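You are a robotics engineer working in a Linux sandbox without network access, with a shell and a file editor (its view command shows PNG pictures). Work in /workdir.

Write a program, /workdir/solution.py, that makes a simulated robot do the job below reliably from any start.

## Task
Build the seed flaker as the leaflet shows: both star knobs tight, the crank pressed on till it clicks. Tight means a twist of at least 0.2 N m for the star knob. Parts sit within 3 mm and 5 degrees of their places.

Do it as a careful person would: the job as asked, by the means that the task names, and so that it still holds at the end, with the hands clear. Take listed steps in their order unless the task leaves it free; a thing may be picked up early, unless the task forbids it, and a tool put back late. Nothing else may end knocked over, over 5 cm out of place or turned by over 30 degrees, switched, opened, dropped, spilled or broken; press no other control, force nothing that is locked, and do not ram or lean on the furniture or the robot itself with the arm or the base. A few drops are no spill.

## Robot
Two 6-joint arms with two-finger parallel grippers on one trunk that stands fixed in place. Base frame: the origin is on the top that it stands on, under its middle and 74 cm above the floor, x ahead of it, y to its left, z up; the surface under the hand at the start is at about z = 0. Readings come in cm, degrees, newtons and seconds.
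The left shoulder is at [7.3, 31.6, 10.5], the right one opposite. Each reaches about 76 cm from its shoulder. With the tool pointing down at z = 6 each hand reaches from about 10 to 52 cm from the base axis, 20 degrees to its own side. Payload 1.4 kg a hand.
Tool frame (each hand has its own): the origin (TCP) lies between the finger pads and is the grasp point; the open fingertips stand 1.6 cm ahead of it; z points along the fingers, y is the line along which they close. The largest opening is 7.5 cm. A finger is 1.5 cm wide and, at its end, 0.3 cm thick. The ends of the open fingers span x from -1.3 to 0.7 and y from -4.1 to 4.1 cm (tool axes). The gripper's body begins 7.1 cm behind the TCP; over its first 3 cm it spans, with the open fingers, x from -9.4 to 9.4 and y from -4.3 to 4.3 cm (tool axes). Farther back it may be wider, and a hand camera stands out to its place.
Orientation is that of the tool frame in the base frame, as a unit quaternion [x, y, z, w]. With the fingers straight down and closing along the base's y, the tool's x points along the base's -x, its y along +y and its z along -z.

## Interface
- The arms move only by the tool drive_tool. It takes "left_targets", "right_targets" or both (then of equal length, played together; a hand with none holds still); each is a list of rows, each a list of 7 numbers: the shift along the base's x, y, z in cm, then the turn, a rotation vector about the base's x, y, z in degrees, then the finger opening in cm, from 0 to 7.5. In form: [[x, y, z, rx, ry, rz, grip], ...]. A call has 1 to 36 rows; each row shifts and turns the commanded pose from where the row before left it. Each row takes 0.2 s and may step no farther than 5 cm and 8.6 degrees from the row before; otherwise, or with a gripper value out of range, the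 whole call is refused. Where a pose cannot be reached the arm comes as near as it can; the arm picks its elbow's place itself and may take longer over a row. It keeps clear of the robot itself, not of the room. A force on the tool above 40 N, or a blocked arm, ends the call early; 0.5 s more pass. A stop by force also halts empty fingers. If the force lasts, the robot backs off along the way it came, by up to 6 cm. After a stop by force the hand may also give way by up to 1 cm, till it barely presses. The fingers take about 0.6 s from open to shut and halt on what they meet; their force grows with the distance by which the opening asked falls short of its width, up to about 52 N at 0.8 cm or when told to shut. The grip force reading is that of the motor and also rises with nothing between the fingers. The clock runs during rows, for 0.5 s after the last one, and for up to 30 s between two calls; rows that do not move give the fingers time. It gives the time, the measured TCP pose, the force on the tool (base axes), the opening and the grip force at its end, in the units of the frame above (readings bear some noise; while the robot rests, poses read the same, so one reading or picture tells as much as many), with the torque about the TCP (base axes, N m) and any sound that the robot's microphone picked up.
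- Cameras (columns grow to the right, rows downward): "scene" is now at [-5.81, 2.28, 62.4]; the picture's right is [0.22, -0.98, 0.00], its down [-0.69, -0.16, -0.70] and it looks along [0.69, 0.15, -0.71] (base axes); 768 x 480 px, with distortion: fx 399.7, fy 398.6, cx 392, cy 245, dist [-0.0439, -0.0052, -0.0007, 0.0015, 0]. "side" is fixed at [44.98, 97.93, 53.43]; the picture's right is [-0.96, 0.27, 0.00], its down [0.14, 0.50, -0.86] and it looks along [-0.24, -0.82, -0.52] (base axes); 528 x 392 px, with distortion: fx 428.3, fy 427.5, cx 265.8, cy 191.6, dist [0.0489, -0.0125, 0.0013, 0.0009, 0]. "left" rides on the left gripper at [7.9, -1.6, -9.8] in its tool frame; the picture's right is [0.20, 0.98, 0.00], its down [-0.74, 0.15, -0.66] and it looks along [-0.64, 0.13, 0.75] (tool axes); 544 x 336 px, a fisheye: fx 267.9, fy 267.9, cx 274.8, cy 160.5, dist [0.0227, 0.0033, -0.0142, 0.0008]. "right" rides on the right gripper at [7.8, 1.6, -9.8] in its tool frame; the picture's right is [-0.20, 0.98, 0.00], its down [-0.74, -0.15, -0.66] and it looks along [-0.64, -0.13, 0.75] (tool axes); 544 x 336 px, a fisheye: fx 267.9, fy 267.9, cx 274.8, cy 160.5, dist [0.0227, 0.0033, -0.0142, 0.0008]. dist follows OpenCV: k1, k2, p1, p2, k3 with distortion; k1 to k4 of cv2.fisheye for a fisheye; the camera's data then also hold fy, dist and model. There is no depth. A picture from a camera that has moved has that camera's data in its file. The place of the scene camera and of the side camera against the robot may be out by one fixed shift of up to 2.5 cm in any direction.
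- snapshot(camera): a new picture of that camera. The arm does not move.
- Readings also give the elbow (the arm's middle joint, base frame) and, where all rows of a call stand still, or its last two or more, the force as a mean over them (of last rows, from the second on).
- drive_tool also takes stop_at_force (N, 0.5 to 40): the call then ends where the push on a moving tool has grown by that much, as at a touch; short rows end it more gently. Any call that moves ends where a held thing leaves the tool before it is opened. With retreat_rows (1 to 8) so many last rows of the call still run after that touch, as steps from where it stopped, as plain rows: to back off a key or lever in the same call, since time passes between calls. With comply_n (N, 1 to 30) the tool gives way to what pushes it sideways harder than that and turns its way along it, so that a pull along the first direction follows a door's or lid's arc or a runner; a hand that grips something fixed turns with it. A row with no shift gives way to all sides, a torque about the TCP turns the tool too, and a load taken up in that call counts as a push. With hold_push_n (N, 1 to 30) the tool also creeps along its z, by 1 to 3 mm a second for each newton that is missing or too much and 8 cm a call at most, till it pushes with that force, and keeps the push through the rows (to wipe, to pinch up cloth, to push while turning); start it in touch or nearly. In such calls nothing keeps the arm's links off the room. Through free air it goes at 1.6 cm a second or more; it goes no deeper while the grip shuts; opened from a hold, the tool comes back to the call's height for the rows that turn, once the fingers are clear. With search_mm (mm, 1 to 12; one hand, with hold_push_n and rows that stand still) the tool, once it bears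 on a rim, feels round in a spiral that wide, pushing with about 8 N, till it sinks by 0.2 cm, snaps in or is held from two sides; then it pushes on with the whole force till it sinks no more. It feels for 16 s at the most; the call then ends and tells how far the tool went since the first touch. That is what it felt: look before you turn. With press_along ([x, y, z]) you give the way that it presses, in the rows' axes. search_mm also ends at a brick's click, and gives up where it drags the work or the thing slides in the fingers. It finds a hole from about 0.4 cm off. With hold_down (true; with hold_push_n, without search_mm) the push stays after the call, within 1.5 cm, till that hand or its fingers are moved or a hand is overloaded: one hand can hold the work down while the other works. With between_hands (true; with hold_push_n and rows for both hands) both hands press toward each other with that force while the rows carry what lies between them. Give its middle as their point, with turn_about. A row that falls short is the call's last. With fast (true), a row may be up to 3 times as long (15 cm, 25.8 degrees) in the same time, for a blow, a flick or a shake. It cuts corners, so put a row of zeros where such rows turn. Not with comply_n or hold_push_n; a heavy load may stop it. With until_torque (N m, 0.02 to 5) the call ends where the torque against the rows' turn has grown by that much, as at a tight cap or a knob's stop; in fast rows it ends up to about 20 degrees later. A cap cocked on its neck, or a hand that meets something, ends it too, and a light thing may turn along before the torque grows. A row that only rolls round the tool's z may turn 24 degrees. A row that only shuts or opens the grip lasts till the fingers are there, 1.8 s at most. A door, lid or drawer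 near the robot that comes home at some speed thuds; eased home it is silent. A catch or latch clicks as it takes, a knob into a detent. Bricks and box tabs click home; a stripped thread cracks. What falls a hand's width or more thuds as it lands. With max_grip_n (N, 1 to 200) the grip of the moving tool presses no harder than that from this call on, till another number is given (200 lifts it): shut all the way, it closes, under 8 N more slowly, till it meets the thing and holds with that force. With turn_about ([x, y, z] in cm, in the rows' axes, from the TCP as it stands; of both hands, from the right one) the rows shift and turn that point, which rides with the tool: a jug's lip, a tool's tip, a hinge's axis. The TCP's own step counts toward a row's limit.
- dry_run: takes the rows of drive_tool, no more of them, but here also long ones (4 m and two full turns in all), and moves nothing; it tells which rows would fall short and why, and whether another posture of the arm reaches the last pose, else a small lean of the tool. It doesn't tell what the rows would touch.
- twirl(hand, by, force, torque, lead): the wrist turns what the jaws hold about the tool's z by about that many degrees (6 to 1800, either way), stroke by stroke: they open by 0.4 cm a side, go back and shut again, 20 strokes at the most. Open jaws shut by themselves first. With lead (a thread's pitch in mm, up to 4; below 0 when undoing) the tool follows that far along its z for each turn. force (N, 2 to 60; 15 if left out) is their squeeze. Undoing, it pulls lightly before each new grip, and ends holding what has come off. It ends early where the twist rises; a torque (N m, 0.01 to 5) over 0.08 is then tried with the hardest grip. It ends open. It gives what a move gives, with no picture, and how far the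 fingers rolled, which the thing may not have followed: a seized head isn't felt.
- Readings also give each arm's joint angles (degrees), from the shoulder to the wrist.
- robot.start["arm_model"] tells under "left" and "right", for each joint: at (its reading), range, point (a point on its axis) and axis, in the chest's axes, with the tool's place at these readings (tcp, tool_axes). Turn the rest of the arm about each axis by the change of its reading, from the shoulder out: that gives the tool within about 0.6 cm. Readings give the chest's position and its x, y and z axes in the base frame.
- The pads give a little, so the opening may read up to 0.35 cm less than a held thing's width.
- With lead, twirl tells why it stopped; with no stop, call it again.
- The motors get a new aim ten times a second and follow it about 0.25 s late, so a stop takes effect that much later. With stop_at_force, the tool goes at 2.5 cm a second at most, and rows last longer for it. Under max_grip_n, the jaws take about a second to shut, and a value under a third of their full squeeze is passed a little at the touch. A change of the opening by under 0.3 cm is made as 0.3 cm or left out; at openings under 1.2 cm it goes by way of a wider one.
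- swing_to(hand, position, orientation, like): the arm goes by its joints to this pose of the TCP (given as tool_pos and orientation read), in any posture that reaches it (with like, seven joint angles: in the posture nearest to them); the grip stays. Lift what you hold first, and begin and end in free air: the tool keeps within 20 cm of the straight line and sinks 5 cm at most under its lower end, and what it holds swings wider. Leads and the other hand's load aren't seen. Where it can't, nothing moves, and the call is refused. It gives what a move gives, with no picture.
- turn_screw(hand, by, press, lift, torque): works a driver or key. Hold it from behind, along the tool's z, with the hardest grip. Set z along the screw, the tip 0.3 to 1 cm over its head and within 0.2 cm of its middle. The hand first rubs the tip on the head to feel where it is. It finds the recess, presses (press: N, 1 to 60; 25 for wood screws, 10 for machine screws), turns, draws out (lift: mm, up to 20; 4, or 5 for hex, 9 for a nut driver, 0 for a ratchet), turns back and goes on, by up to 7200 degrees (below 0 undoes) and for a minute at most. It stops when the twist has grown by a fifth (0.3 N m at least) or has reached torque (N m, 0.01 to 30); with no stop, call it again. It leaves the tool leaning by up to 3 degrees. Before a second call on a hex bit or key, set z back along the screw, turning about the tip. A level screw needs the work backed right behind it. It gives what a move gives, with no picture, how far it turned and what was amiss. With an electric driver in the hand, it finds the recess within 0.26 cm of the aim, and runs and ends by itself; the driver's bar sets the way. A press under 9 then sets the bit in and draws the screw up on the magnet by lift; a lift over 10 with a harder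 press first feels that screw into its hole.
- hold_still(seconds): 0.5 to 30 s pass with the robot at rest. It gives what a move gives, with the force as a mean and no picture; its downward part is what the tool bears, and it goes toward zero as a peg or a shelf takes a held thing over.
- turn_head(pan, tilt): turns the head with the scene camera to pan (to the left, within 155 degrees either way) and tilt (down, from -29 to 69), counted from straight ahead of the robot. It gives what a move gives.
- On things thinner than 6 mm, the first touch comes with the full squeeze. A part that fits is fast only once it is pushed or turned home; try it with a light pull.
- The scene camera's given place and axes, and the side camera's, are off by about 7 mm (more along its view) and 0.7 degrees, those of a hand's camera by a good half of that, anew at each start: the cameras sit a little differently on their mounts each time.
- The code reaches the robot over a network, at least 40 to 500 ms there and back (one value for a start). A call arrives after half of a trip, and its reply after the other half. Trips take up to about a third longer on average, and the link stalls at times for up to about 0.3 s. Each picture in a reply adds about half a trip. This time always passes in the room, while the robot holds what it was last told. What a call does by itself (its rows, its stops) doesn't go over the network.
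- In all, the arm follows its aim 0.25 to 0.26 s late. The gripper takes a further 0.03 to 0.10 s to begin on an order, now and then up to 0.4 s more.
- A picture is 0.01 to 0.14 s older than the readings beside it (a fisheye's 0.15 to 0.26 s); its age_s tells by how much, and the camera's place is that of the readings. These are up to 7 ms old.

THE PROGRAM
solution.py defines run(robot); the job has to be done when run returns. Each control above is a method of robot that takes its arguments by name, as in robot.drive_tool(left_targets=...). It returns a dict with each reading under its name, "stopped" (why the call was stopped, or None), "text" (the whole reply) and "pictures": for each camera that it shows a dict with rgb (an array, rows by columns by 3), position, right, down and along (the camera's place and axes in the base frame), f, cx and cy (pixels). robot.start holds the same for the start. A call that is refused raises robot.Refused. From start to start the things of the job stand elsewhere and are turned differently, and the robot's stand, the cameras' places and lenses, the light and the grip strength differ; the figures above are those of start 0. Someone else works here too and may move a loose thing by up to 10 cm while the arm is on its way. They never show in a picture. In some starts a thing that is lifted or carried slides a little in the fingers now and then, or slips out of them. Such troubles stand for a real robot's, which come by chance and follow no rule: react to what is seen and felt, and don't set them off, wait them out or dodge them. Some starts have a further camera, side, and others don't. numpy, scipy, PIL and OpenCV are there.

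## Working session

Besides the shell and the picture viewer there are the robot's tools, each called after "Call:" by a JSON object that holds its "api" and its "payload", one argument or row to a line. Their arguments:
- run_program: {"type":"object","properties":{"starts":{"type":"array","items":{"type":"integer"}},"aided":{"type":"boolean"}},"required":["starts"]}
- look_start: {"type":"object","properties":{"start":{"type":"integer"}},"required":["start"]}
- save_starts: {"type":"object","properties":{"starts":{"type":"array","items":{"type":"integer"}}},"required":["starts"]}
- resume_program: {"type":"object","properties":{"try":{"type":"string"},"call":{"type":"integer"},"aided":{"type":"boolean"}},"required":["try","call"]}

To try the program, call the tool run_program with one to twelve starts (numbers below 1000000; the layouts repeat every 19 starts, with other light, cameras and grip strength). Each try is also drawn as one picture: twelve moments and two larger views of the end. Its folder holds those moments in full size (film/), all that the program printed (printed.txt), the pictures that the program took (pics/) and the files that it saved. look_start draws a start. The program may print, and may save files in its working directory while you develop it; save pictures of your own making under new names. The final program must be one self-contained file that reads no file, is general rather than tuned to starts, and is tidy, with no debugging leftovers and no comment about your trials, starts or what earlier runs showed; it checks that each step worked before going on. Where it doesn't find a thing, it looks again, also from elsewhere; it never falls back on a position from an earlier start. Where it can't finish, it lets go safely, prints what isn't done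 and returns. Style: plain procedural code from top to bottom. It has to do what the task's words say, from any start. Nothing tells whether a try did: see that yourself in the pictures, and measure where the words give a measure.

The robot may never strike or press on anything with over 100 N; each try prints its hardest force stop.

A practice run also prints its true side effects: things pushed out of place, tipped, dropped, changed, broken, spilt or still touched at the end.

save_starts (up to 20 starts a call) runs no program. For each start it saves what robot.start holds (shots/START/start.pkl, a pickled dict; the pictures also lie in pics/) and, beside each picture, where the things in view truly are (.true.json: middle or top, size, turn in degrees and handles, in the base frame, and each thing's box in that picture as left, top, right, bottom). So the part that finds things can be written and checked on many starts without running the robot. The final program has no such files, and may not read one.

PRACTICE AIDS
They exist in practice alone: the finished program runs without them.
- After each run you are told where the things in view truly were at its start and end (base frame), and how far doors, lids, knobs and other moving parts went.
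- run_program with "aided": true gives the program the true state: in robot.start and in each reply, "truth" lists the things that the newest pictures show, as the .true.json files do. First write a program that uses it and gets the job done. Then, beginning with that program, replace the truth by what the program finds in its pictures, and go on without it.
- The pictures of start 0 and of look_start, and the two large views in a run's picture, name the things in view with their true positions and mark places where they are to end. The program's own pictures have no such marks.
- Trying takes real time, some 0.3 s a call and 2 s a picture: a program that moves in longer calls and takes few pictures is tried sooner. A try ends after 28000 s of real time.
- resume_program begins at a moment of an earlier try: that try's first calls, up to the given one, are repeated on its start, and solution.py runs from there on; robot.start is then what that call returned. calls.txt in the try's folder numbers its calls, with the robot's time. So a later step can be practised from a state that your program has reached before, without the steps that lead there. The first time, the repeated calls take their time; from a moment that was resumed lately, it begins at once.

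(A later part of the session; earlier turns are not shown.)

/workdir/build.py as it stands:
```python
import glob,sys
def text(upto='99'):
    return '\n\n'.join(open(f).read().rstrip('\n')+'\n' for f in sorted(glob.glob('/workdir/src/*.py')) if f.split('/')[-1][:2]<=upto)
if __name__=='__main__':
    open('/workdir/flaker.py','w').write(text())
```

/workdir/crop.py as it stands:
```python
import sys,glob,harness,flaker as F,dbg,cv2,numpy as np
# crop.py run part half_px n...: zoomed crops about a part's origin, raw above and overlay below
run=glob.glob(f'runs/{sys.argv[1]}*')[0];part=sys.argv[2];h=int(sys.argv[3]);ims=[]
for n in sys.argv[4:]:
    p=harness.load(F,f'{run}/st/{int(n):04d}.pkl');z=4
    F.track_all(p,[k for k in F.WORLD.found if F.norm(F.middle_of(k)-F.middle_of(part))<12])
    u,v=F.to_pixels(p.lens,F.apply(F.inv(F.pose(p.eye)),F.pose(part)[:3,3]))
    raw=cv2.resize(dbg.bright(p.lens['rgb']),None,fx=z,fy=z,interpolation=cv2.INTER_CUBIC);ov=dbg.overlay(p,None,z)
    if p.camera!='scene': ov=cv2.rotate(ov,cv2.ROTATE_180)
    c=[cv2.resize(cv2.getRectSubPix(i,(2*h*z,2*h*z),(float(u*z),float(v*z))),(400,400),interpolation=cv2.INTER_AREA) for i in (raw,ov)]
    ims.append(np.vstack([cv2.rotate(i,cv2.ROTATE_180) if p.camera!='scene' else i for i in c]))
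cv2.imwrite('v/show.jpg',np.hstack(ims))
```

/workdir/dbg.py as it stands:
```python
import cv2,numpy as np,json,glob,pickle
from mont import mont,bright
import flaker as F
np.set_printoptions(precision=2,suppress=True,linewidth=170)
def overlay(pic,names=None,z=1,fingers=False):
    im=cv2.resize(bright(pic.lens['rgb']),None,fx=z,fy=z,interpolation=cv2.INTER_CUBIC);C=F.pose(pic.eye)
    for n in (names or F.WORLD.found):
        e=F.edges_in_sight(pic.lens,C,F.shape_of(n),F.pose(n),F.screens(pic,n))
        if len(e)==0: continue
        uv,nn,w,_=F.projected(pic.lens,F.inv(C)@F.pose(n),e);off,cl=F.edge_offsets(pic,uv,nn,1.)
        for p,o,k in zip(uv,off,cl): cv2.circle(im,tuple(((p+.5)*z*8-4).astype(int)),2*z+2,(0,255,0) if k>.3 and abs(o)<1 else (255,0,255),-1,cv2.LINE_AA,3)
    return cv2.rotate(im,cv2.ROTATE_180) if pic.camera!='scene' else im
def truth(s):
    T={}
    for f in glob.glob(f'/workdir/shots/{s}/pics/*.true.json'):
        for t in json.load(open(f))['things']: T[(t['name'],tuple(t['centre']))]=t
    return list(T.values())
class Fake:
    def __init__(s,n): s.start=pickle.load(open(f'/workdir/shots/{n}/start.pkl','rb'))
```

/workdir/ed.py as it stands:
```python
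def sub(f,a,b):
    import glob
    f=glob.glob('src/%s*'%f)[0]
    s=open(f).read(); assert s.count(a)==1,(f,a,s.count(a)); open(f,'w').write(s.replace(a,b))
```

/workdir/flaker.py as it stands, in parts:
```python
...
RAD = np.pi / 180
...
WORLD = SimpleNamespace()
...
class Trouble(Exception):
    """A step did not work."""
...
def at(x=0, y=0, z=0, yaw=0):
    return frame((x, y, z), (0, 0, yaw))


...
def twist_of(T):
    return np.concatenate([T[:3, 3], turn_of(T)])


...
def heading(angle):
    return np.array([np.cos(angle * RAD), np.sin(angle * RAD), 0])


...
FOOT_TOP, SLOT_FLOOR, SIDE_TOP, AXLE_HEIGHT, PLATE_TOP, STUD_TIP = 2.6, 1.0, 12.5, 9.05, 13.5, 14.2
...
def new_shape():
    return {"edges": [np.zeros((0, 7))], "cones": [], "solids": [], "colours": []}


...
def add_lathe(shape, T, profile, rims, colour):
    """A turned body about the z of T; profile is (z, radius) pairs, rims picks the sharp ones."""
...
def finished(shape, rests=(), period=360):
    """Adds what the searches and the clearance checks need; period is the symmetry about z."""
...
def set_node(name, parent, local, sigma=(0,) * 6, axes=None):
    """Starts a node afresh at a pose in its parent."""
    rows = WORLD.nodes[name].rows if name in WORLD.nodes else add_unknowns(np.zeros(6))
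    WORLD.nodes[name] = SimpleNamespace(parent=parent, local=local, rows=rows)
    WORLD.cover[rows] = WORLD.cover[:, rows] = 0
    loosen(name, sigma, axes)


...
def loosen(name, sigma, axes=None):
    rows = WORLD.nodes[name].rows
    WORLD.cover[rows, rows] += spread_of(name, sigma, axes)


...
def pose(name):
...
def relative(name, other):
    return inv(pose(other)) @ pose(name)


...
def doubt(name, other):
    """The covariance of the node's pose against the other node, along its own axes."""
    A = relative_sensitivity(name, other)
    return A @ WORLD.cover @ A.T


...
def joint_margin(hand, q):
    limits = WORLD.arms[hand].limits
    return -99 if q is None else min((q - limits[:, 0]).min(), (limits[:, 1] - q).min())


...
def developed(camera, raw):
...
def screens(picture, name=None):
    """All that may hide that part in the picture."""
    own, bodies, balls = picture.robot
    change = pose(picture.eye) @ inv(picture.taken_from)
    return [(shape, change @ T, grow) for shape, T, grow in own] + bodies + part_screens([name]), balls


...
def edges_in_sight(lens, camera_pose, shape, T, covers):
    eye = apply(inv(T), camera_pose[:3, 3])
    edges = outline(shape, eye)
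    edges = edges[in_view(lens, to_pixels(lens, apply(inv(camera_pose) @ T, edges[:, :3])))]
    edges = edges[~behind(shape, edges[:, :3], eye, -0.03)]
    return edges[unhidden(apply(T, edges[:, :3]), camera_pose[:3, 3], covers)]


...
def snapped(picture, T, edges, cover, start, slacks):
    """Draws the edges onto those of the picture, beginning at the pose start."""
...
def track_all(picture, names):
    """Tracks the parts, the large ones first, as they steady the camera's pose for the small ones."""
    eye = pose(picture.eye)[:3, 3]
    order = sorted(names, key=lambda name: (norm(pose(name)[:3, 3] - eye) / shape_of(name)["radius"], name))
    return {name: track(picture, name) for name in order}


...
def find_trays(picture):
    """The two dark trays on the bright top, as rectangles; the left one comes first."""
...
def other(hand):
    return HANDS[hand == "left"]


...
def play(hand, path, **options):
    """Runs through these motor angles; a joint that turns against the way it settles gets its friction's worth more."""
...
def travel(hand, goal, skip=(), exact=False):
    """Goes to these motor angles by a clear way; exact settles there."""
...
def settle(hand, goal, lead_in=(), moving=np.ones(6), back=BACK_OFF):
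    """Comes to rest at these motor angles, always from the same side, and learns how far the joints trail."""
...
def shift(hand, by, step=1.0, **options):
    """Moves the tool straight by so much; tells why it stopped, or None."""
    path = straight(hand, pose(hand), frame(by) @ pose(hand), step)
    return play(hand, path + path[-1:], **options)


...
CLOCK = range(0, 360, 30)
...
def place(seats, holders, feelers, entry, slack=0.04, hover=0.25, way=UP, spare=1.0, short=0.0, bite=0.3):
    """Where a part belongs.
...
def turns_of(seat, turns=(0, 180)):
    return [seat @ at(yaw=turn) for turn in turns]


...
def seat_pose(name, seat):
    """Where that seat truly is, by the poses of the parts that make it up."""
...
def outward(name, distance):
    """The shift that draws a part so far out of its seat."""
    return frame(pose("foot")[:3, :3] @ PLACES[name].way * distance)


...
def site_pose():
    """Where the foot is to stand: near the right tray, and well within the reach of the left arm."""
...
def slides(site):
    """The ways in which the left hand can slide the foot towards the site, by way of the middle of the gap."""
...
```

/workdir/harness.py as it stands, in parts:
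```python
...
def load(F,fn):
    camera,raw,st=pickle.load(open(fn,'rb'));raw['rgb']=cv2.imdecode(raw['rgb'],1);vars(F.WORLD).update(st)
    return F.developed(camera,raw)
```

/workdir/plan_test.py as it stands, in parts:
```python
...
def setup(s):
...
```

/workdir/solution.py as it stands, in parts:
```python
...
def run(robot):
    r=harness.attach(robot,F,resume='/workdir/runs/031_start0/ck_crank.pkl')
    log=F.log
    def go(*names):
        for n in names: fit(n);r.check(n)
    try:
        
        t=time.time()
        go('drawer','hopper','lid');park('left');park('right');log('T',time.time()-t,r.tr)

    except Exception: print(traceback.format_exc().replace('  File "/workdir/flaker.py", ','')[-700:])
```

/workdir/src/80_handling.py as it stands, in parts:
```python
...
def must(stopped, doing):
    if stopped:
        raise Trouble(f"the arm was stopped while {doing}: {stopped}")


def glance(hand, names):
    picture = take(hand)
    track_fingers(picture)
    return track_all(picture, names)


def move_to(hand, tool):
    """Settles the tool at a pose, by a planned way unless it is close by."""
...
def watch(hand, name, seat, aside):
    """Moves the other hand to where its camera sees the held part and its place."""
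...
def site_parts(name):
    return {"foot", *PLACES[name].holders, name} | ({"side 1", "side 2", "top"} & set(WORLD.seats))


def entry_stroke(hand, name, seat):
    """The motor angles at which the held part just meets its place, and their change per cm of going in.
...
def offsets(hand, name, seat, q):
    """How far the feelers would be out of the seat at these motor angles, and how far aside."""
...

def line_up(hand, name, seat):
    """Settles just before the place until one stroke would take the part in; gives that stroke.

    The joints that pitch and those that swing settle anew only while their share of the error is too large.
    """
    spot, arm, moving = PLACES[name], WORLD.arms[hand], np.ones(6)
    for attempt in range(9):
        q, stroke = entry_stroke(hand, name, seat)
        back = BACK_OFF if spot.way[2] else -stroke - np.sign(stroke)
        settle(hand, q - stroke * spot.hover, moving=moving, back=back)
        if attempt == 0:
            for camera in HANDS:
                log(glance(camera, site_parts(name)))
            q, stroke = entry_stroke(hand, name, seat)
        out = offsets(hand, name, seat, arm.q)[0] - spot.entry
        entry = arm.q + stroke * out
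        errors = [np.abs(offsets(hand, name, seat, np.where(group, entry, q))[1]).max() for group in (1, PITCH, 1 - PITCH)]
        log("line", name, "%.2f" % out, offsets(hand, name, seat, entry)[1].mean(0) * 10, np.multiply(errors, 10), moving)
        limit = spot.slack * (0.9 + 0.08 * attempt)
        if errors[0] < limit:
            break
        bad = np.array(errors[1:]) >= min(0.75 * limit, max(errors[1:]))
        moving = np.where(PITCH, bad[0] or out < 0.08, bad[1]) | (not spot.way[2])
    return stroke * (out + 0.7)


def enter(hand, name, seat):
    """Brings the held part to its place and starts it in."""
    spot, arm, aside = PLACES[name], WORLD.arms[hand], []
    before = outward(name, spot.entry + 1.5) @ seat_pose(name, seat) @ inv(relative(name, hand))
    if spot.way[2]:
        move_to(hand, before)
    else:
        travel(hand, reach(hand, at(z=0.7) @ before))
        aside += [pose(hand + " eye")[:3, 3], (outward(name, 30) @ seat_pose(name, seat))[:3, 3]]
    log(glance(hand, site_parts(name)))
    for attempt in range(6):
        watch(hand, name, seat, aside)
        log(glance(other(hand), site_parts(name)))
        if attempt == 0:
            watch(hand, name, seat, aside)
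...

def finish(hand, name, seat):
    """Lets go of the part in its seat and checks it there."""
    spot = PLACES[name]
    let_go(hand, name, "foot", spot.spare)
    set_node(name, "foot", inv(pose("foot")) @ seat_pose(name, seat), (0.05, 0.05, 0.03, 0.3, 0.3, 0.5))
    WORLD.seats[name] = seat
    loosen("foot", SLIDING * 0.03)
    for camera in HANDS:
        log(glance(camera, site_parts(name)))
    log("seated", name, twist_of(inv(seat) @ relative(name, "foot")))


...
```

```bash
cd /workdir; python3 - <<'E'
from ed import sub
s=open('src/80_handling.py').read()
a=s.index('def line_up');b=s.index('def finish')
s=s[:a]+'''def line_up(hand, name, seat):
    """Settles just before the place until one stroke would take the part in; gives that stroke.

    The joints that pitch and those that swing settle anew only while their share of the error is too large.
    """
    spot, arm, moving = PLACES[name], WORLD.arms[hand], np.ones(6)
    for attempt in range(9):
        q, stroke = entry_stroke(hand, name, seat)
        settle(hand, q - stroke * spot.hover, moving=moving, back=BACK_OFF if spot.way[2] else -stroke - np.sign(stroke))
        if attempt == 0:
            for camera in HANDS:
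                log(glance(camera, site_parts(name)))
            q, stroke = entry_stroke(hand, name, seat)
        out = offsets(hand, name, seat, arm.q)[0] - spot.entry
        entry = arm.q + stroke * out
        errors = [np.abs(offsets(hand, name, seat, np.where(group, entry, q))[1]).max() for group in (1, PITCH, 1 - PITCH)]
        log("line", name, "%.2f" % out, offsets(hand, name, seat, entry)[1].mean(0) * 10, np.multiply(errors, 10), moving)
        limit = spot.slack * (0.9 + 0.08 * attempt)
        if errors[0] < limit or out > spot.hover + 0.9:
            break
        bad = np.array(errors[1:]) >= min(0.75 * limit, max(errors[1:]))
        moving = np.where(PITCH, bad[0] or out < 0.08, bad[1]) | (not spot.way[2])
    return stroke * (out + 0.7) * (errors[0] < 0.25)


def come_near(hand, name, seat):
    """Settles in free air before the place; a part that goes in level comes level, and a little high."""
    if PLACES[name].way[2]:
        return move_to(hand, outward(name, PLACES[name].entry + 1.5) @ seat_pose(name, seat) @ inv(relative(name, hand)))
    q, stroke = entry_stroke(hand, name, at(z=1.3) @ seat)
    travel(hand, q - stroke * 2)
    settle(hand, q - stroke, back=-stroke - np.sign(stroke))


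def enter(hand, name, seat):
    """Brings the held part to its place and starts it in."""
    spot, arm = PLACES[name], WORLD.arms[hand]
    come_near(hand, name, seat)
    log(glance(hand, site_parts(name)))
    lag = arm.lag
    aside = [] if spot.way[2] else [pose(hand + " eye")[:3, 3], (outward(name, 30) @ seat_pose(name, seat))[:3, 3]]
    for attempt in range(6):
        watch(hand, name, seat, aside)
        log(glance(other(hand), site_parts(name)))
        if attempt == 0:
            watch(hand, name, seat, aside)
        stroke = line_up(hand, name, seat)
        start = arm.planned.copy()
        must(play(hand, [start + stroke * share for share in (0.2, 0.4, 0.6, 0.8, 1, 1)]), f"putting in the {name}")
        out, across = offsets(hand, name, seat, arm.q)
        log("entered", name, "%.2f" % (spot.entry - out), across.mean(0) * 10, np.sqrt(np.diag(doubt(name, spot.holders[0]))) * 10)
        if stroke.any() and spot.entry - out > spot.bite:
            return
        log(glance(other(hand), site_parts(name)))
        arm.lag = lag
        must(shift(hand, outward(name, 1.2)[:3, 3]), f"drawing back the {name}")
        loosen(name, (0.04, 0.04, 0.04, 0.5, 0.5, 0.5))
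    raise Trouble(f"the {name} doesn't go in")


'''+s[b:]
open('src/80_handling.py','w').write(s)
E
sed -i 's/\[-700:\])/[-400:])/' mk
./mk 031 crank "
        t=time.time()
        go('drawer','hopper','lid');park('left');park('right');log('T',time.time()-t,r.tr)
"
```

```text
runs/031_start0 599
```

Call:
{"api": "resume_program", "payload": {
  "try": "031_start0",
  "call": 599
}}

```text
start 0: the program ran to its end; ended at 1697 s after 127 calls; force stops 0; side effects: none; picture: runs/033_start0/film.png
truly, at the start (base frame, cm): flaker foot middle [40.7, 20.4, 1.3], turned 85.0 degrees; flaker side middle [44.5, 45.5, 7.0], turned -90.0 degrees; guard panel middle [42.0, 55.2, 3.4], turned -90.0 degrees; bearing block middle [33.0, 44.0, 1.9], turned -90.0 degrees; bearing block middle [27.0, 44.0, 1.9], turned -90.0 degrees; flaker side middle [44.5, 39.0, 7.0], turned 90.0 degrees; guard panel middle [47.5, 55.2, 3.4], turned -90.0 degrees; bearing block middle [33.0, 38.2, 1.9], turned -90.0 degrees; bearing block middle [27.0, 38.2, 1.9], turned -90.0 degrees; long roller middle [26.5, -4.4, 2.0], turned 0.0 degrees; short roller middle [33.2, -3.0, 2.0], turned 0.0 degrees; flaker top middle [30.5, 54.5, 1.9], turned -90.0 degrees; seed hopper middle [49.7, -21.7, 3.9], turned -171.0 degrees; hopper lid middle [34.8, -22.0, 2.1], turned -90.0 degrees; flake drawer middle [44.4, -11.0, 2.2], turned -90.0 degrees; star knob middle [26.0, -17.5, 1.2], turned -90.0 degrees
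truly, at the end (base frame, cm): flaker foot middle [29.2, 16.1, 1.3], turned -81.0 degrees; flaker side middle [28.5, 20.0, 7.6], turned -80.0 degrees; guard panel middle [33.0, 16.7, 9.4], turned 99.0 degrees; bearing block middle [28.3, 11.8, 10.9], turned -81.0 degrees; bearing block middle [26.9, 19.7, 10.9], turned -80.0 degrees; flaker side middle [29.9, 12.1, 7.6], turned 99.0 degrees; guard panel middle [25.4, 15.5, 9.4], turned 100.0 degrees; bearing block middle [31.5, 12.4, 10.9], turned -81.0 degrees; bearing block middle [30.1, 20.3, 10.9], turned -80.0 degrees; long roller middle [27.8, 14.4, 9.0], turned -170.0 degrees; short roller middle [30.8, 16.3, 9.0], turned -170.0 degrees; flaker top middle [29.2, 16.0, 13.0], turned -80.0 degrees; seed hopper middle [29.3, 16.0, 16.2], turned -67.0 degrees; hopper lid middle [29.3, 16.0, 20.7], turned -80.0 degrees; flake drawer middle [28.1, 16.0, 4.4], turned -80.0 degrees; star knob middle [28.5, 20.0, 14.3], turned -60.0 degrees
avel(hand, motors_for(hand, tool_at(place, azimuth, 25)))
    ~~~~~~^^^^^^^^^^^^^^^^^^^^^^^^^^^^^^^^^^^^^^^^^^^^^^^^^^^^^
line 1297, in travel
    path = paced(hand, route(hand, end, surroundings(hand, skip)))
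                       ~~~~~^^^^^^^^^^^^^^^^^^^^^^^^^^^^^^^^^^^^^
line 1276, in route
    raise Trouble(f"the {hand} arm finds no clear way")
flaker.Trouble: the left arm finds no clear way
```

```bash
cd /workdir; W=300 ./lg 033 | grep -v ' [lr][0-9]*} .*) $' | grep -v ' pic '
```

```text
601 over drawer [-0.06 0.28 -0.03 -0.15 0.18 -0.06]
603 over drawer [ 0.06 0.05 -0.04 0.2 0.16 -0.16]
605 at drawer [-0.22 0.07 0.08 -0.52 0.06 -0.1 ] 0.91
616 line drawer 0.54 [-4.07 0. -0.26] [4.07 3.5 1.73] [1. 1. 1. 1. 1. 1.]
617 line drawer 0.48 [-0.14 0. -0.5 ] [0.62 0.81 0.22] [ True True True True True True]
618 entered drawer -0.08 [ 0.33 0. -1.3 ] [0.7 0.43 0.57 2.39 3.53 2.67]
624 line drawer 0.84 [-3.04 0. -0.74] [3.04 1.34 1.7 ] [1. 1. 1. 1. 1. 1.]
625 line drawer 0.60 [ 0.22 0. -0.14] [0.25 0.34 0.09] [ True True True True True True]
626 entered drawer 0.63 [-1.81 0. -0.48] [0.61 0.35 0.46 2.1 3.36 2.42]
627 home drawer (np.float64(4.402483086166407), array([[-0.15, 0. , 0.13],
633 pushed [ 0.27 -0.19 0.23 -0.95 0.3 -0.16]
636 seated drawer [-0.11 0.03 0.04 0.19 0.1 -0.1 ]
636 CHECK drawer
639 over hopper [-0.1 0.25 0.3 -0.47 0.22 0.47]
641 over hopper [ 0.07 0.02 -0.02 -0.03 0.22 -0.18]
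643 at hopper [-0.07 0.03 0.03 0.18 0.18 -0.17] 0.15
652 line hopper 0.09 [ 1.25 -0.84 0. ] [1.25 1.4 0.2 ] [1. 1. 1. 1. 1. 1.]
653 line hopper 0.46 [ 0.57 -1.06 0. ] [1.06 0.7 0.55] [False True True True False False]
654 line hopper 0.35 [-1.15 -1.45 0. ] [1.45 0.03 1.44] [ True True True True True True]
655 line hopper 0.09 [-1.13 0.43 0. ] [1.13 0.85 0.27] [ True False False False True True]
656 line hopper 0.37 [0.19 0.4 0. ] [0.4 0.08 0.33] [False True True True False False]
657 entered hopper -0.01 [-0.95 1.02 0. ] [0.32 0.34 0.3 1.68 1.72 7.11]
663 line hopper 0.22 [ 1.08 -1.76 0. ] [1.76 1.8 0.74] [1. 1. 1. 1. 1. 1.]
664 line hopper 0.15 [ 1.82 -0.79 0. ] [1.82 1.37 0.46] [ True True True True True True]
665 line hopper 0.16 [0.05 0.23 0. ] [0.23 0.18 0.25] [ True True True True True True]
666 entered hopper -0.04 [-1.5 1.43 0. ] [0.28 0.3 0.24 1.78 1.85 8.68]
672 line hopper 0.06 [ 1.19 -2.73 0. ] [2.73 2.22 1.09] [1. 1. 1. 1. 1. 1.]
673 line hopper 0.42 [0.48 0.83 0. ] [0.83 0.08 0.88] [ True True True True True True]
674 line hopper 0.10 [-2.27 0.94 0. ] [2.27 1.67 0.57] [ True False False False True True]
675 line hopper 0.32 [-1.39 0.33 0. ] [1.39 0.97 0.42] [ True True True True True True]
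676 line hopper 0.15 [ 0.92 -0.54 0. ] [0.92 0.63 0.3 ] [False True True True False False]
677 line hopper 0.08 [ 1.08 -0.29 0. ] [1.08 0.55 0.55] [False True True True False False]
678 line hopper 0.10 [-0.16 0.56 0. ] [0.56 0.4 0.26] [ True False False False True True]
679 entered hopper -0.03 [-0.72 0.76 0. ] [ 0.39 0.4 0.35 1.79 1.89 10.02]
685 line hopper 0.06 [ 1.58 -1.77 0. ] [1.77 1.96 0.38] [1. 1. 1. 1. 1. 1.]
686 line hopper 0.02 [-0.31 -1.27 0. ] [1.27 0.57 0.88] [False True True True False False]
687 line hopper 0.36 [-0.8 -0.96 0. ] [0.96 0.02 0.98] [ True True True True True True]
688 line hopper 0.11 [-1.21 0.5 0. ] [1.21 0.81 0.4 ] [ True False False False True True]
689 line hopper 0.29 [0.71 0.31 0. ] [0.71 0.18 0.55] [False True True True False False]
690 entered hopper 0.70 [0.17 0.22 0. ] [ 0.38 0.39 0.34 1.8 1.92 11.2 ]
691 home hopper 0.37 [-1.36 -1.16 0. ]
695 seated hopper [-0.01 -0.07 0.29 1.18 -0.36 0.01]
695 CHECK hopper
699 over lid [-0.11 0.11 0.24 0.2 0.2 0.54]
701 at lid [-0.12 -0.04 0.01 0.22 0.05 0.36] 2.01
710 line lid 0.16 [-2.06 1.32 0. ] [2.06 0.63 1.96] [1. 1. 1. 1. 1. 1.]
711 line lid 0.30 [0.16 0.18 0. ] [0.18 0.21 0.03] [ True True True True True True]
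712 entered lid 0.15 [2.84 1.81 0. ] [ 0.37 0.46 0.29 3.09 2.88 35.17]
718 line lid 0.19 [6.38 2.57 0. ] [6.38 5.22 2.81] [1. 1. 1. 1. 1. 1.]
719 line lid 0.20 [0.22 1.59 0. ] [1.59 1.13 0.54] [ True True True True True True]
720 line lid 0.39 [-0.06 -0.61 0. ] [0.61 0.37 0.23] [ True True True True True True]
721 entered lid 0.61 [ 0.62 -1.02 0. ] [ 0.62 1.38 0.68 7.44 5.45 53.37]
722 home lid -0.04 [ 1. -0.34 0. ]
726 seated lid [ 0.13 -0.09 0.31 0.03 -0.07 0. ]
726 CHECK lid
```

```bash
cd /workdir; ls runs/033_start0/film | head -20; grep ' pic ' runs/033_start0/log.txt | awk '$1>644 && $1<727{printf "%s:%s ",$1,$3}'; python3 crop.py 033 hopper 45 650 651 658 694
```

```text
00_1426s.png
01_1426s.png
02_1504s.png
03_1504s.png
04_1504s.png
05_1584s.png
06_1584s.png
07_1669s.png
08_1669s.png
09_1669s.png
10_1697s.png
11_1697s.png
647:right 649:left 651:left 652:right 658:left 660:left 662:left 663:right 667:left 669:left 671:left 672:right 680:left 682:left 684:left 685:right 694:left 695:right 699:left 704:left 706:right 709:left 710:right 713:right 715:right 717:left 718:right 725:left 726:right Traceback (most recent call last):
  File "/workdir/crop.py", line 5, in <module>
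    p=harness.load(F,f'{run}/st/{int(n):04d}.pkl');z=4
  File "/workdir/harness.py", line 50, in load
    camera,raw,st=pickle.load(open(fn,'rb'));raw['rgb']=cv2.imdecode(raw['rgb'],1);vars(F.WORLD).update(st)
                              ~~~~^^^^^^^^^
FileNotFoundError: [Errno 2] No such file or directory: 'runs/033_start0/st/0650.pkl'
```

View /workdir/runs/033_start0/film.png

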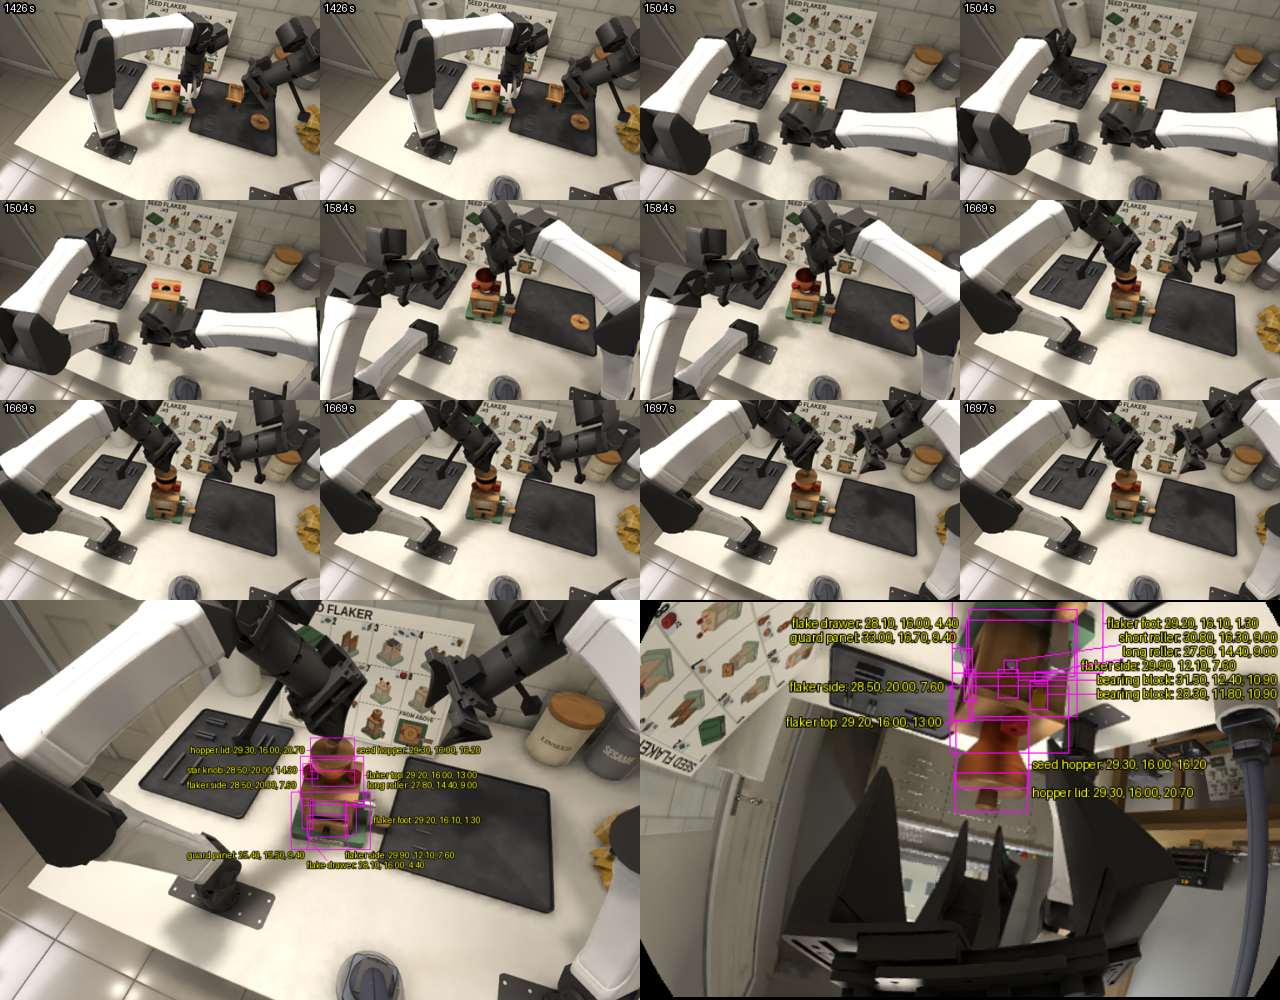

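```bash
cd /workdir; python3 crop.py 033 hopper 42 651 652 658 695; cp v/show.jpg v/a.jpg; python3 crop.py 033 lid 55 709 710 713 726
```

```text
(no output)
```

View /workdir/v/a.jpg

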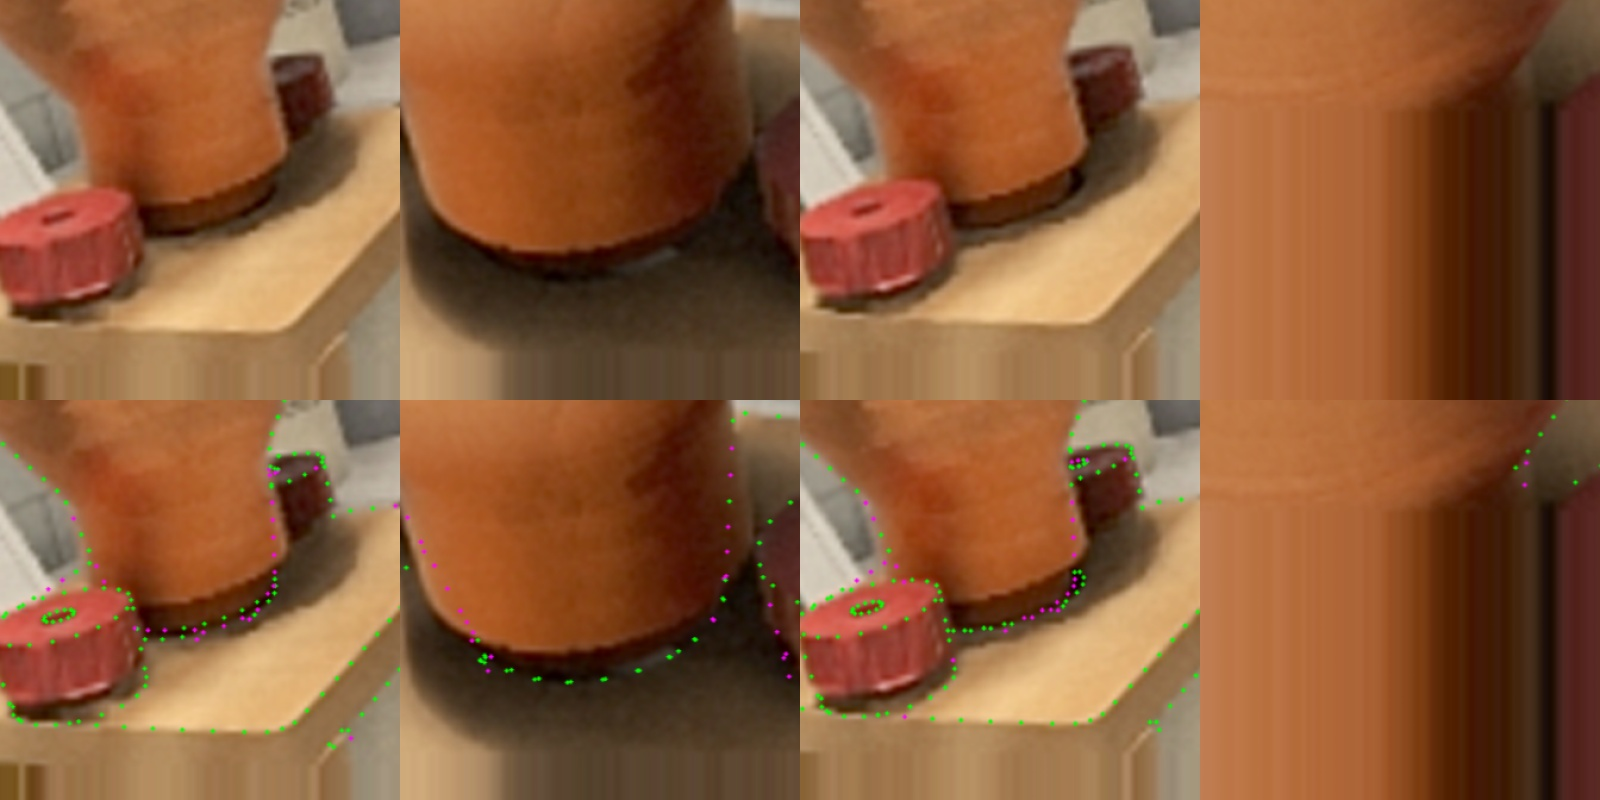

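View /workdir/v/show.jpg

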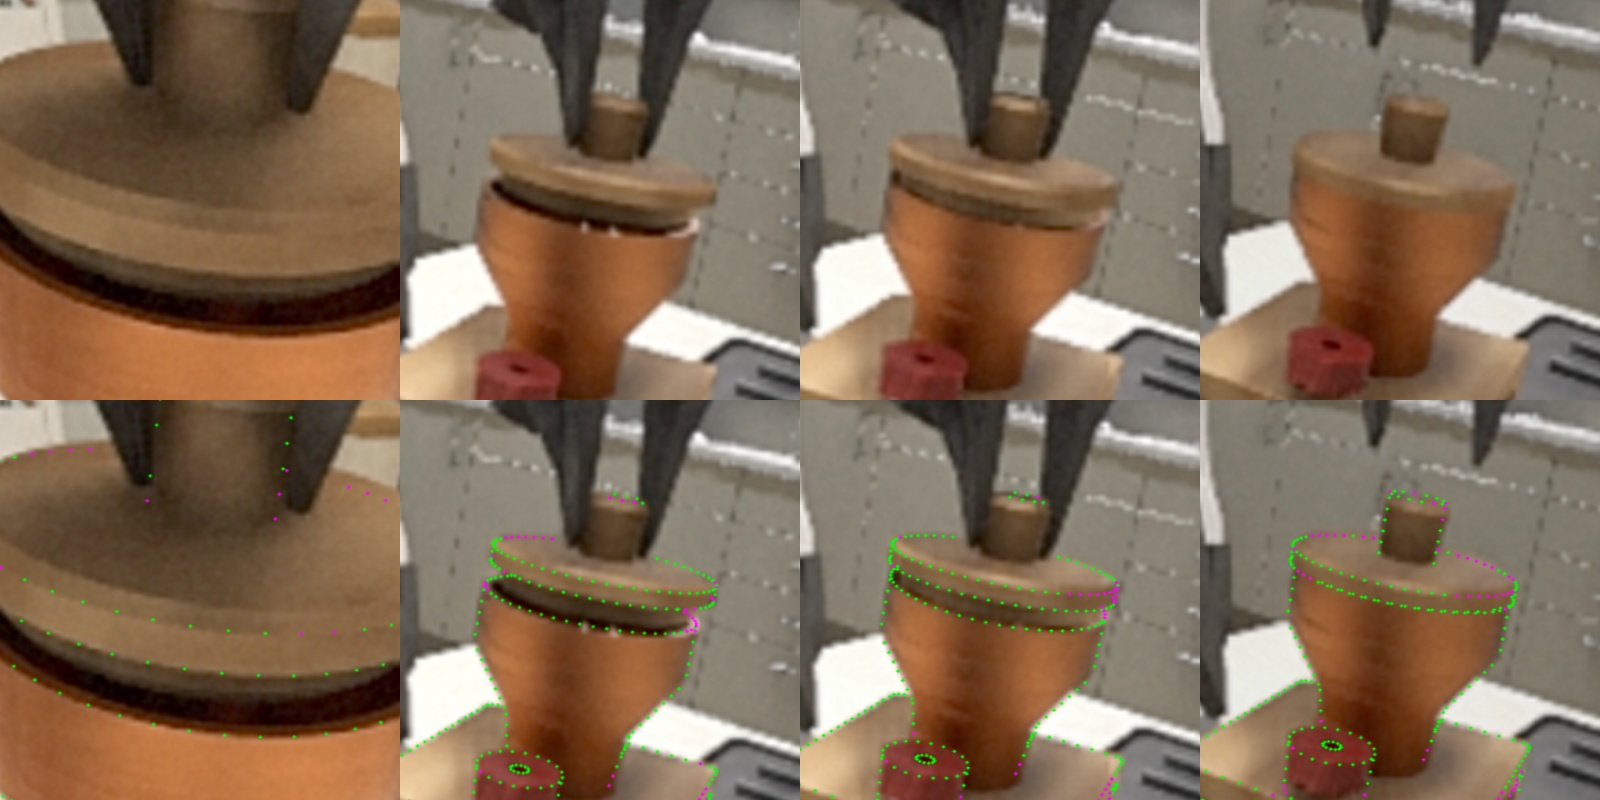

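```bash
cd /workdir; cat > t9.py <<'E'
import pickle,harness,flaker as F,sys,copy
from flaker import *
def hop(p):
    s=new_shape()
    add_lathe(s,at(),[(0,p[0]),(p[1],p[0])],[0],'copper')
    add_lathe(s,at(),[(p[1],p[2]),(p[3],p[4]),(p[5],p[6]),(7,p[7])],[0,3],'copper')
    return finished(s,period=0)
def lid(p):
    s=new_shape()
    add_lathe(s,at(),[(0,p[0]),(p[1],p[0])],[0],None)
    add_lathe(s,at(),[(p[1],p[2]),(p[3],p[2])],[0,1],'wood')
    add_lathe(s,at(),[(p[3],p[4]),(p[6],p[5])],[1],'wood')
    return finished(s,period=0)
def run(name,mk,p,ns):
    pics=[]
    for n in ns:
        pic=harness.load(F,'runs/033_start0/st/%04d.pkl'%n)
        track_all(pic,[k for k in site_parts(name) if k!=name])
        pics.append([pic,pose(pic.eye),pose(name),screens(pic,name)])
    p=np.array(p,float);cov=np.diag(np.square([.1,.1,.1,1.5,1.5,.01]))
    def resid(p,refit):
        sh=mk(p);tot=0
        for it in pics:
            pic,cam,T,cov_=it
            e=edges_in_sight(pic.lens,cam,sh,T,cov_)
            if len(e)<20: continue
            f=snapped(pic,inv(cam)@T,e,cov,inv(cam)@T,(1.5,1.0,.8))
            if refit: it[2]=cam@f.T
            tot+=f.quality
        return tot/len(pics)
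    for step in (.08,.05,.03,.02):
        resid(p,1)
        for i in range(len(p)):
            sc=[resid(p+np.eye(len(p))[i]*k*step,0) for k in(-2,-1,0,1,2)]
            p[i]+=(np.argmax(sc)-2)*step
        print(name,p,resid(p,0),flush=True)
if sys.argv[1]=='h': run('hopper',hop,[1.58,.8,2.1,2.95,2.15,5.1,3.56,3.52],[638,640,647,649,651,652,658,660,662,667,669,671,680,682,684,694,706,713])
else: run('lid',lid,[3.2,.69,3.7,1.2,.95,1.03,3.4],[698,704,706,709,710,713,715,717,718,725,726])
E
ls runs/033_start0/st | tr '\n' ' '; (python3 t9.py h & python3 t9.py l; wait) 2>&1 | tail -12
```

```text
0601.pkl 0603.pkl 0611.pkl 0613.pkl 0615.pkl 0616.pkl 0619.pkl 0621.pkl 0623.pkl 0624.pkl 0630.pkl 0635.pkl 0636.pkl 0639.pkl 0641.pkl 0647.pkl 0649.pkl 0651.pkl 0652.pkl 0658.pkl 0660.pkl 0662.pkl 0663.pkl 0667.pkl 0669.pkl 0671.pkl 0672.pkl 0680.pkl 0682.pkl 0684.pkl 0685.pkl 0694.pkl 0695.pkl 0699.pkl 0704.pkl 0706.pkl 0709.pkl 0710.pkl 0713.pkl 0715.pkl 0717.pkl 0718.pkl 0725.pkl 0726.pkl                               ~~~~^^^^^^^^^
FileNotFoundError: [Errno 2] No such file or directory: 'runs/033_start0/st/0638.pkl'
Traceback (most recent call last):
  File "/workdir/t9.py", line 38, in <module>
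    else: run('lid',lid,[3.2,.69,3.7,1.2,.95,1.03,3.4],[698,704,706,709,710,713,715,717,718,725,726])
          ~~~^^^^^^^^^^^^^^^^^^^^^^^^^^^^^^^^^^^^^^^^^^^^^^^^^^^^^^^^^^^^^^^^^^^^^^^^^^^^^^^^^^^^^^^^
  File "/workdir/t9.py", line 17, in run
    pic=harness.load(F,'runs/033_start0/st/%04d.pkl'%n)
  File "/workdir/harness.py", line 50, in load
    camera,raw,st=pickle.load(open(fn,'rb'));raw['rgb']=cv2.imdecode(raw['rgb'],1);vars(F.WORLD).update(st)
                              ~~~~^^^^^^^^^
FileNotFoundError: [Errno 2] No such file or directory: 'runs/033_start0/st/0698.pkl'
```

```bash
cd /workdir; sed -i 's/638,640/639,641/;s/\[698,/[699,/' t9.py; export OMP_NUM_THREADS=1 OPENBLAS_NUM_THREADS=1; (python3 t9.py h & python3 t9.py l; wait) 2>&1 | tail -12
```

```text
lid [3.04 0.69 3.7  1.2  0.95 1.03 3.4 ] 0.7097566025579584
hopper [1.42 0.8  2.02 3.03 2.07 5.1  3.56 3.6 ] 0.7925334878336336
lid [2.99 0.69 3.7  1.2  0.95 1.03 3.4 ] 0.7208863033275356
lid [2.96 0.69 3.7  1.2  0.92 1.03 3.43] 0.7233989007535265
hopper [1.42 0.8  2.02 2.93 2.07 5.15 3.56 3.55] 0.8203305903013591
lid [2.96 0.69 3.7  1.2  0.92 1.03 3.43] 0.7266550072693891
hopper [1.42 0.8  1.99 2.9  2.04 5.15 3.56 3.55] 0.8272344424316651
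hopper [1.42 0.78 2.01 2.86 2.04 5.17 3.56 3.55] 0.8317166765916915
```

```bash
cd /workdir; python3 - <<'E'
from ed import sub
sub('20','''    add_lathe(shape, at(), [(0, 1.6), (2.95, 2.15), (5.1, 3.56), (7, 3.52)], [0, 3], "copper")''','''    add_lathe(shape, at(), [(0, 1.43), (0.8, 1.52)], [0], "copper")
    add_lathe(shape, at(), [(0.8, 2.01), (2.88, 2.04), (5.16, 3.56), (7, 3.55)], [0, 3], "copper")''')
sub('20','''    add_lathe(shape, at(), [(0.69, 3.7), (1.2, 3.7)], [0, 1], "wood")
    add_lathe(shape, at(), [(1.2, 0.91), (3.4, 0.91)], [1], "wood")''','''    add_lathe(shape, at(), [(0, 2.98), (0.69, 3.1)], [0], None)
    add_lathe(shape, at(), [(0.69, 3.7), (1.2, 3.7)], [0, 1], "wood")
    add_lathe(shape, at(), [(1.2, 0.92), (3.42, 1.03)], [1], "wood")''')
sub('70','0, 1.82, 2.2,','0, 2.02, 2.2,')
sub('70','place(turns_of(at(z=SIDE_TOP), CLOCK), ["top"], middle, 1.0, 0.06)','place(turns_of(at(z=PLATE_TOP - 0.8), CLOCK), ["top"], middle, 0.8, 0.08)')
sub('70','at(z=SIDE_TOP + 7 - 0.69), CLOCK), ["hopper"], middle, 0.69, 0.06)','at(z=PLATE_TOP + 5.51), CLOCK), ["hopper"], middle, 0.69, 0.08)')
E
python3 build.py; cat plan_test.py; df -h . | tail -1; du -sh runs; ls shots | tr '\n' ' '
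```

```text
import dbg,flaker as F,numpy as np,time,sys
from flaker import *
def setup(s):
    begin(dbg.Fake(s));T=dbg.truth(s);cnt={}
    WORLD.seats={'foot':at()}
    for t in T:
        n=t['name'];k={'flaker foot':'foot','flaker side':'side','guard panel':'panel','bearing block':'block','flaker top':'top','seed hopper':'hopper','hopper lid':'lid','flake drawer':'drawer','star knob':'knob'}.get(n,n)
        x,y,_=t['centre'];z=t['foot_top_z'][0];yaw=t['yaw']
        if 'roller' in k: P=at(x,y+(1.4 if 'long' in k else 0),2,-90)
        elif k=='drawer': P=at(x,y,.4,yaw)@at(y=-3.7)
        else: P=at(x,y,z,yaw)
        if k in('side','panel','block','knob'): cnt[k]=cnt.get(k,0)+1;k+=' %d'%cnt[k]
        set_node(k,None,P);WORLD.found.add(k)
    set_node('knob 2',None,at(y=-6.5)@pose('knob 1'));set_node('crank',None,at(0,13.5)@pose('drawer')@at(z=1.08)@at(-.4,0));WORLD.found|={'knob 2','crank'}
ORDER=["side 1","side 2","short roller","long roller","block 1","block 2","block 3","block 4","panel 1","panel 2","top","knob 1","knob 2","crank","drawer","hopper","lid"]
if __name__=='__main__':
  for s,r,a,dy in eval(sys.argv[1]):
    setup(s);set_node('foot',None,at(*(np.array([6,30,0])+r*heading(a)),a+dy));out=[]
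    for n in ORDER:
        if n not in WORLD.found: out.append(n+' missing');WORLD.seats[n]=PLACES[n].seats[0];set_node(n,'foot',WORLD.seats[n]);continue
        G=seat_goals(n);o=next(carries(n,pose(n),G),None);rel=''
        if o is None:
            rel='*';o=next((o for y in range(0,360,45) for o in carries(n,at(15,5,pose(n)[2,3]-.4,y),G)),None)
        i=0
        if o:
            h,g,i=o;qs=[motors_for(h,T@g.T) for T in G[i]]
            out.append('%s%s:%s t%.0f m%.0f'%(n[:3],rel,h[0],np.arccos(-g.T[2,2])/RAD,min(joint_margin(h,q) for q in qs)))
        else: out.append(n+' NO')
        WORLD.seats[n]=PLACES[n].seats[i];set_node(n,'foot',WORLD.seats[n])
    print(s,r,a,dy,'|'.join(out))
/dev/vda        252G  2.6G   79G   4% /
1.1G	runs
0 1 10 11 12 13 14 15 16 17 18 2 3 4 5 6 7 8 9 
```

```bash
cd /workdir; python3 - <<'E'
s=open('plan_test.py').read()
s=s.replace("""  for s,r,a,dy in eval(sys.argv[1]):
    setup(s);set_node('foot',None,at(*(np.array([6,30,0])+r*heading(a)),a+dy));out=[]""","""  for s in eval(sys.argv[1]):
    setup(s);WORLD.trays=find_trays(developed('scene',WORLD.robot.start['pictures']['scene']));f0=twist_of(pose('foot'))[[0,1,5]].round()
    if len(WORLD.trays)<2: print(s,'trays',len(WORLD.trays));continue
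    site=site_pose();sl=next(slides(site),None);set_node('foot',None,site);out=[]""")
s=s.replace("print(s,r,a,dy,'|'.join(out))","print(s,f0,twist_of(site)[[0,1,5]].round(),sl and len(sl[1]),'|'.join(out),flush=True)")
s=s.replace("'%s%s:%s t%.0f m%.0f'%(n[:3],rel,h[0],np.arccos(-g.T[2,2])/RAD,min(joint_margin(h,q) for q in qs))","'%s%s:%s%.0f'%(n[:2],rel,h[0],min(joint_margin(h,q) for q in qs))")
open('plan_test.py','w').write(s)
E
export OMP_NUM_THREADS=1 OPENBLAS_NUM_THREADS=1; time (python3 plan_test.py 'range(0,19,2)' > /tmp/a & python3 plan_test.py 'range(1,19,2)' > /tmp/b; wait); cat /tmp/a /tmp/b | sort -n
```

```text
0 [41. 20. 85.] [ 30.  15. -86.] 5 si:l24|si:l22|sh:l24|lo:l30|bl:l10|bl:l16|bl:l9|bl:l15|pa:l5|pa:l12|to:l16|kn:l7|kn*:l10|cr:l36|dr:r51|ho:r25|li:l23
1 [ 40.  27. -74.] [ 33.  23. -69.] 1 si:l24|si:l22|sh:l15|lo:l37|bl:l10|bl:l16|bl:l9|bl:l15|pa:l10|pa:l12|to:l16|kn:l7|kn*:l10|cr*:l11|dr*:l26|ho:l29|li:l16
2 [40. 17. 80.] [ 29.  15. -87.] 5 si:l24|si:l22|sh:l24|lo:l30|bl:l10|bl:l16|bl:l9|bl:l8|pa:l5|pa:l12|to:l16|kn:l7|kn*:l10|cr:l36|dr*:l26|ho:r25|li:l23
3 [  41.   26. -145.] [ 32.  21. -73.] 6 si:l24|si:l22|sh:l24|lo:l30|bl:l10|bl:l16|bl:l9|bl:l15|pa:l10|pa:l12|to:l16|kn:l7|kn*:l10|cr:r24|dr*:l26|ho*:l17|li:l15
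4 [40. 23. 81.] [ 33.  22. -71.] 5 si:l24|si:l22|sh:l24|lo:l30|bl:l10|bl:l16|bl:l9|bl:l15|pa:l10|pa:l12|to:l16|kn:l7|kn*:l10|cr*:l11|dr*:l26|ho*:l17|li:l16
5 [  41.   15. -165.] [ 30.  16. -84.] 6 si:l24|si:l22|sh:l24|lo:l30|bl:l10|bl:l16|bl:l9|bl:l8|pa:l5|pa:l12|to:l16|kn:l7|kn*:l10|cr:l36|dr:r26|ho:r24|li:l23
6 [  33.   28. -175.] [ 33.  22. -71.] 6 si:l16|si:l14|sh:l24|lo:l37|bl:l10|bl:l16|bl:l9|bl:l15|pa:l5|pa:l12|to:l16|kn:l7|kn:l10|cr:l36|dr*:l26|ho:l29|li:l16
8 [  35.   23. -108.] [ 33.  25. -65.] 6 si:l16|si:l14|sh:l15|lo:l37|bl:l10|bl:l16|bl:l9|bl*:l15|pa:l5|pa:l12|to:l16|kn:l7|kn:l10|cr:l36|dr:r26|ho*:l17|li:l15
10 [ 41.  18. 106.] [ 30.  16. -83.] 5 si:l24|si:l22|sh:l15|lo:l30|bl:l10|bl:l16|bl:l9|bl:l15|pa:l5|pa:l12|to:l16|kn:l7|kn*:l10|cr:l36|dr:r25|ho:r23|li:l23
12 [ 41.  19. -86.] [ 31.  18. -79.] 1 si:l24|si:l22|sh:l15|lo:l37|bl:l10|bl:l16|bl:l9|bl:l8|pa:l5|pa:l12|to:l16|kn:l7|kn*:l10|cr:r28|dr:r21|ho*:l17|li:l23Traceback (most recent call last):
  File "/workdir/plan_test.py", line 20, in <module>
    site=site_pose();sl=next(slides(site),None);set_node('foot',None,site);out=[]
  File "/workdir/flaker.py", line 1853, in site_pose
    raise Trouble("there is no room between the trays")
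flaker.Trouble: there is no room between the trays
Traceback (most recent call last):
  File "/workdir/plan_test.py", line 20, in <module>
    site=site_pose();sl=next(slides(site),None);set_node('foot',None,site);out=[]
  File "/workdir/flaker.py", line 1853, in site_pose
    raise Trouble("there is no room between the trays")
flaker.Trouble: there is no room between the trays

real	0m18.671s
user	0m24.705s
sys	0m2.080s
```

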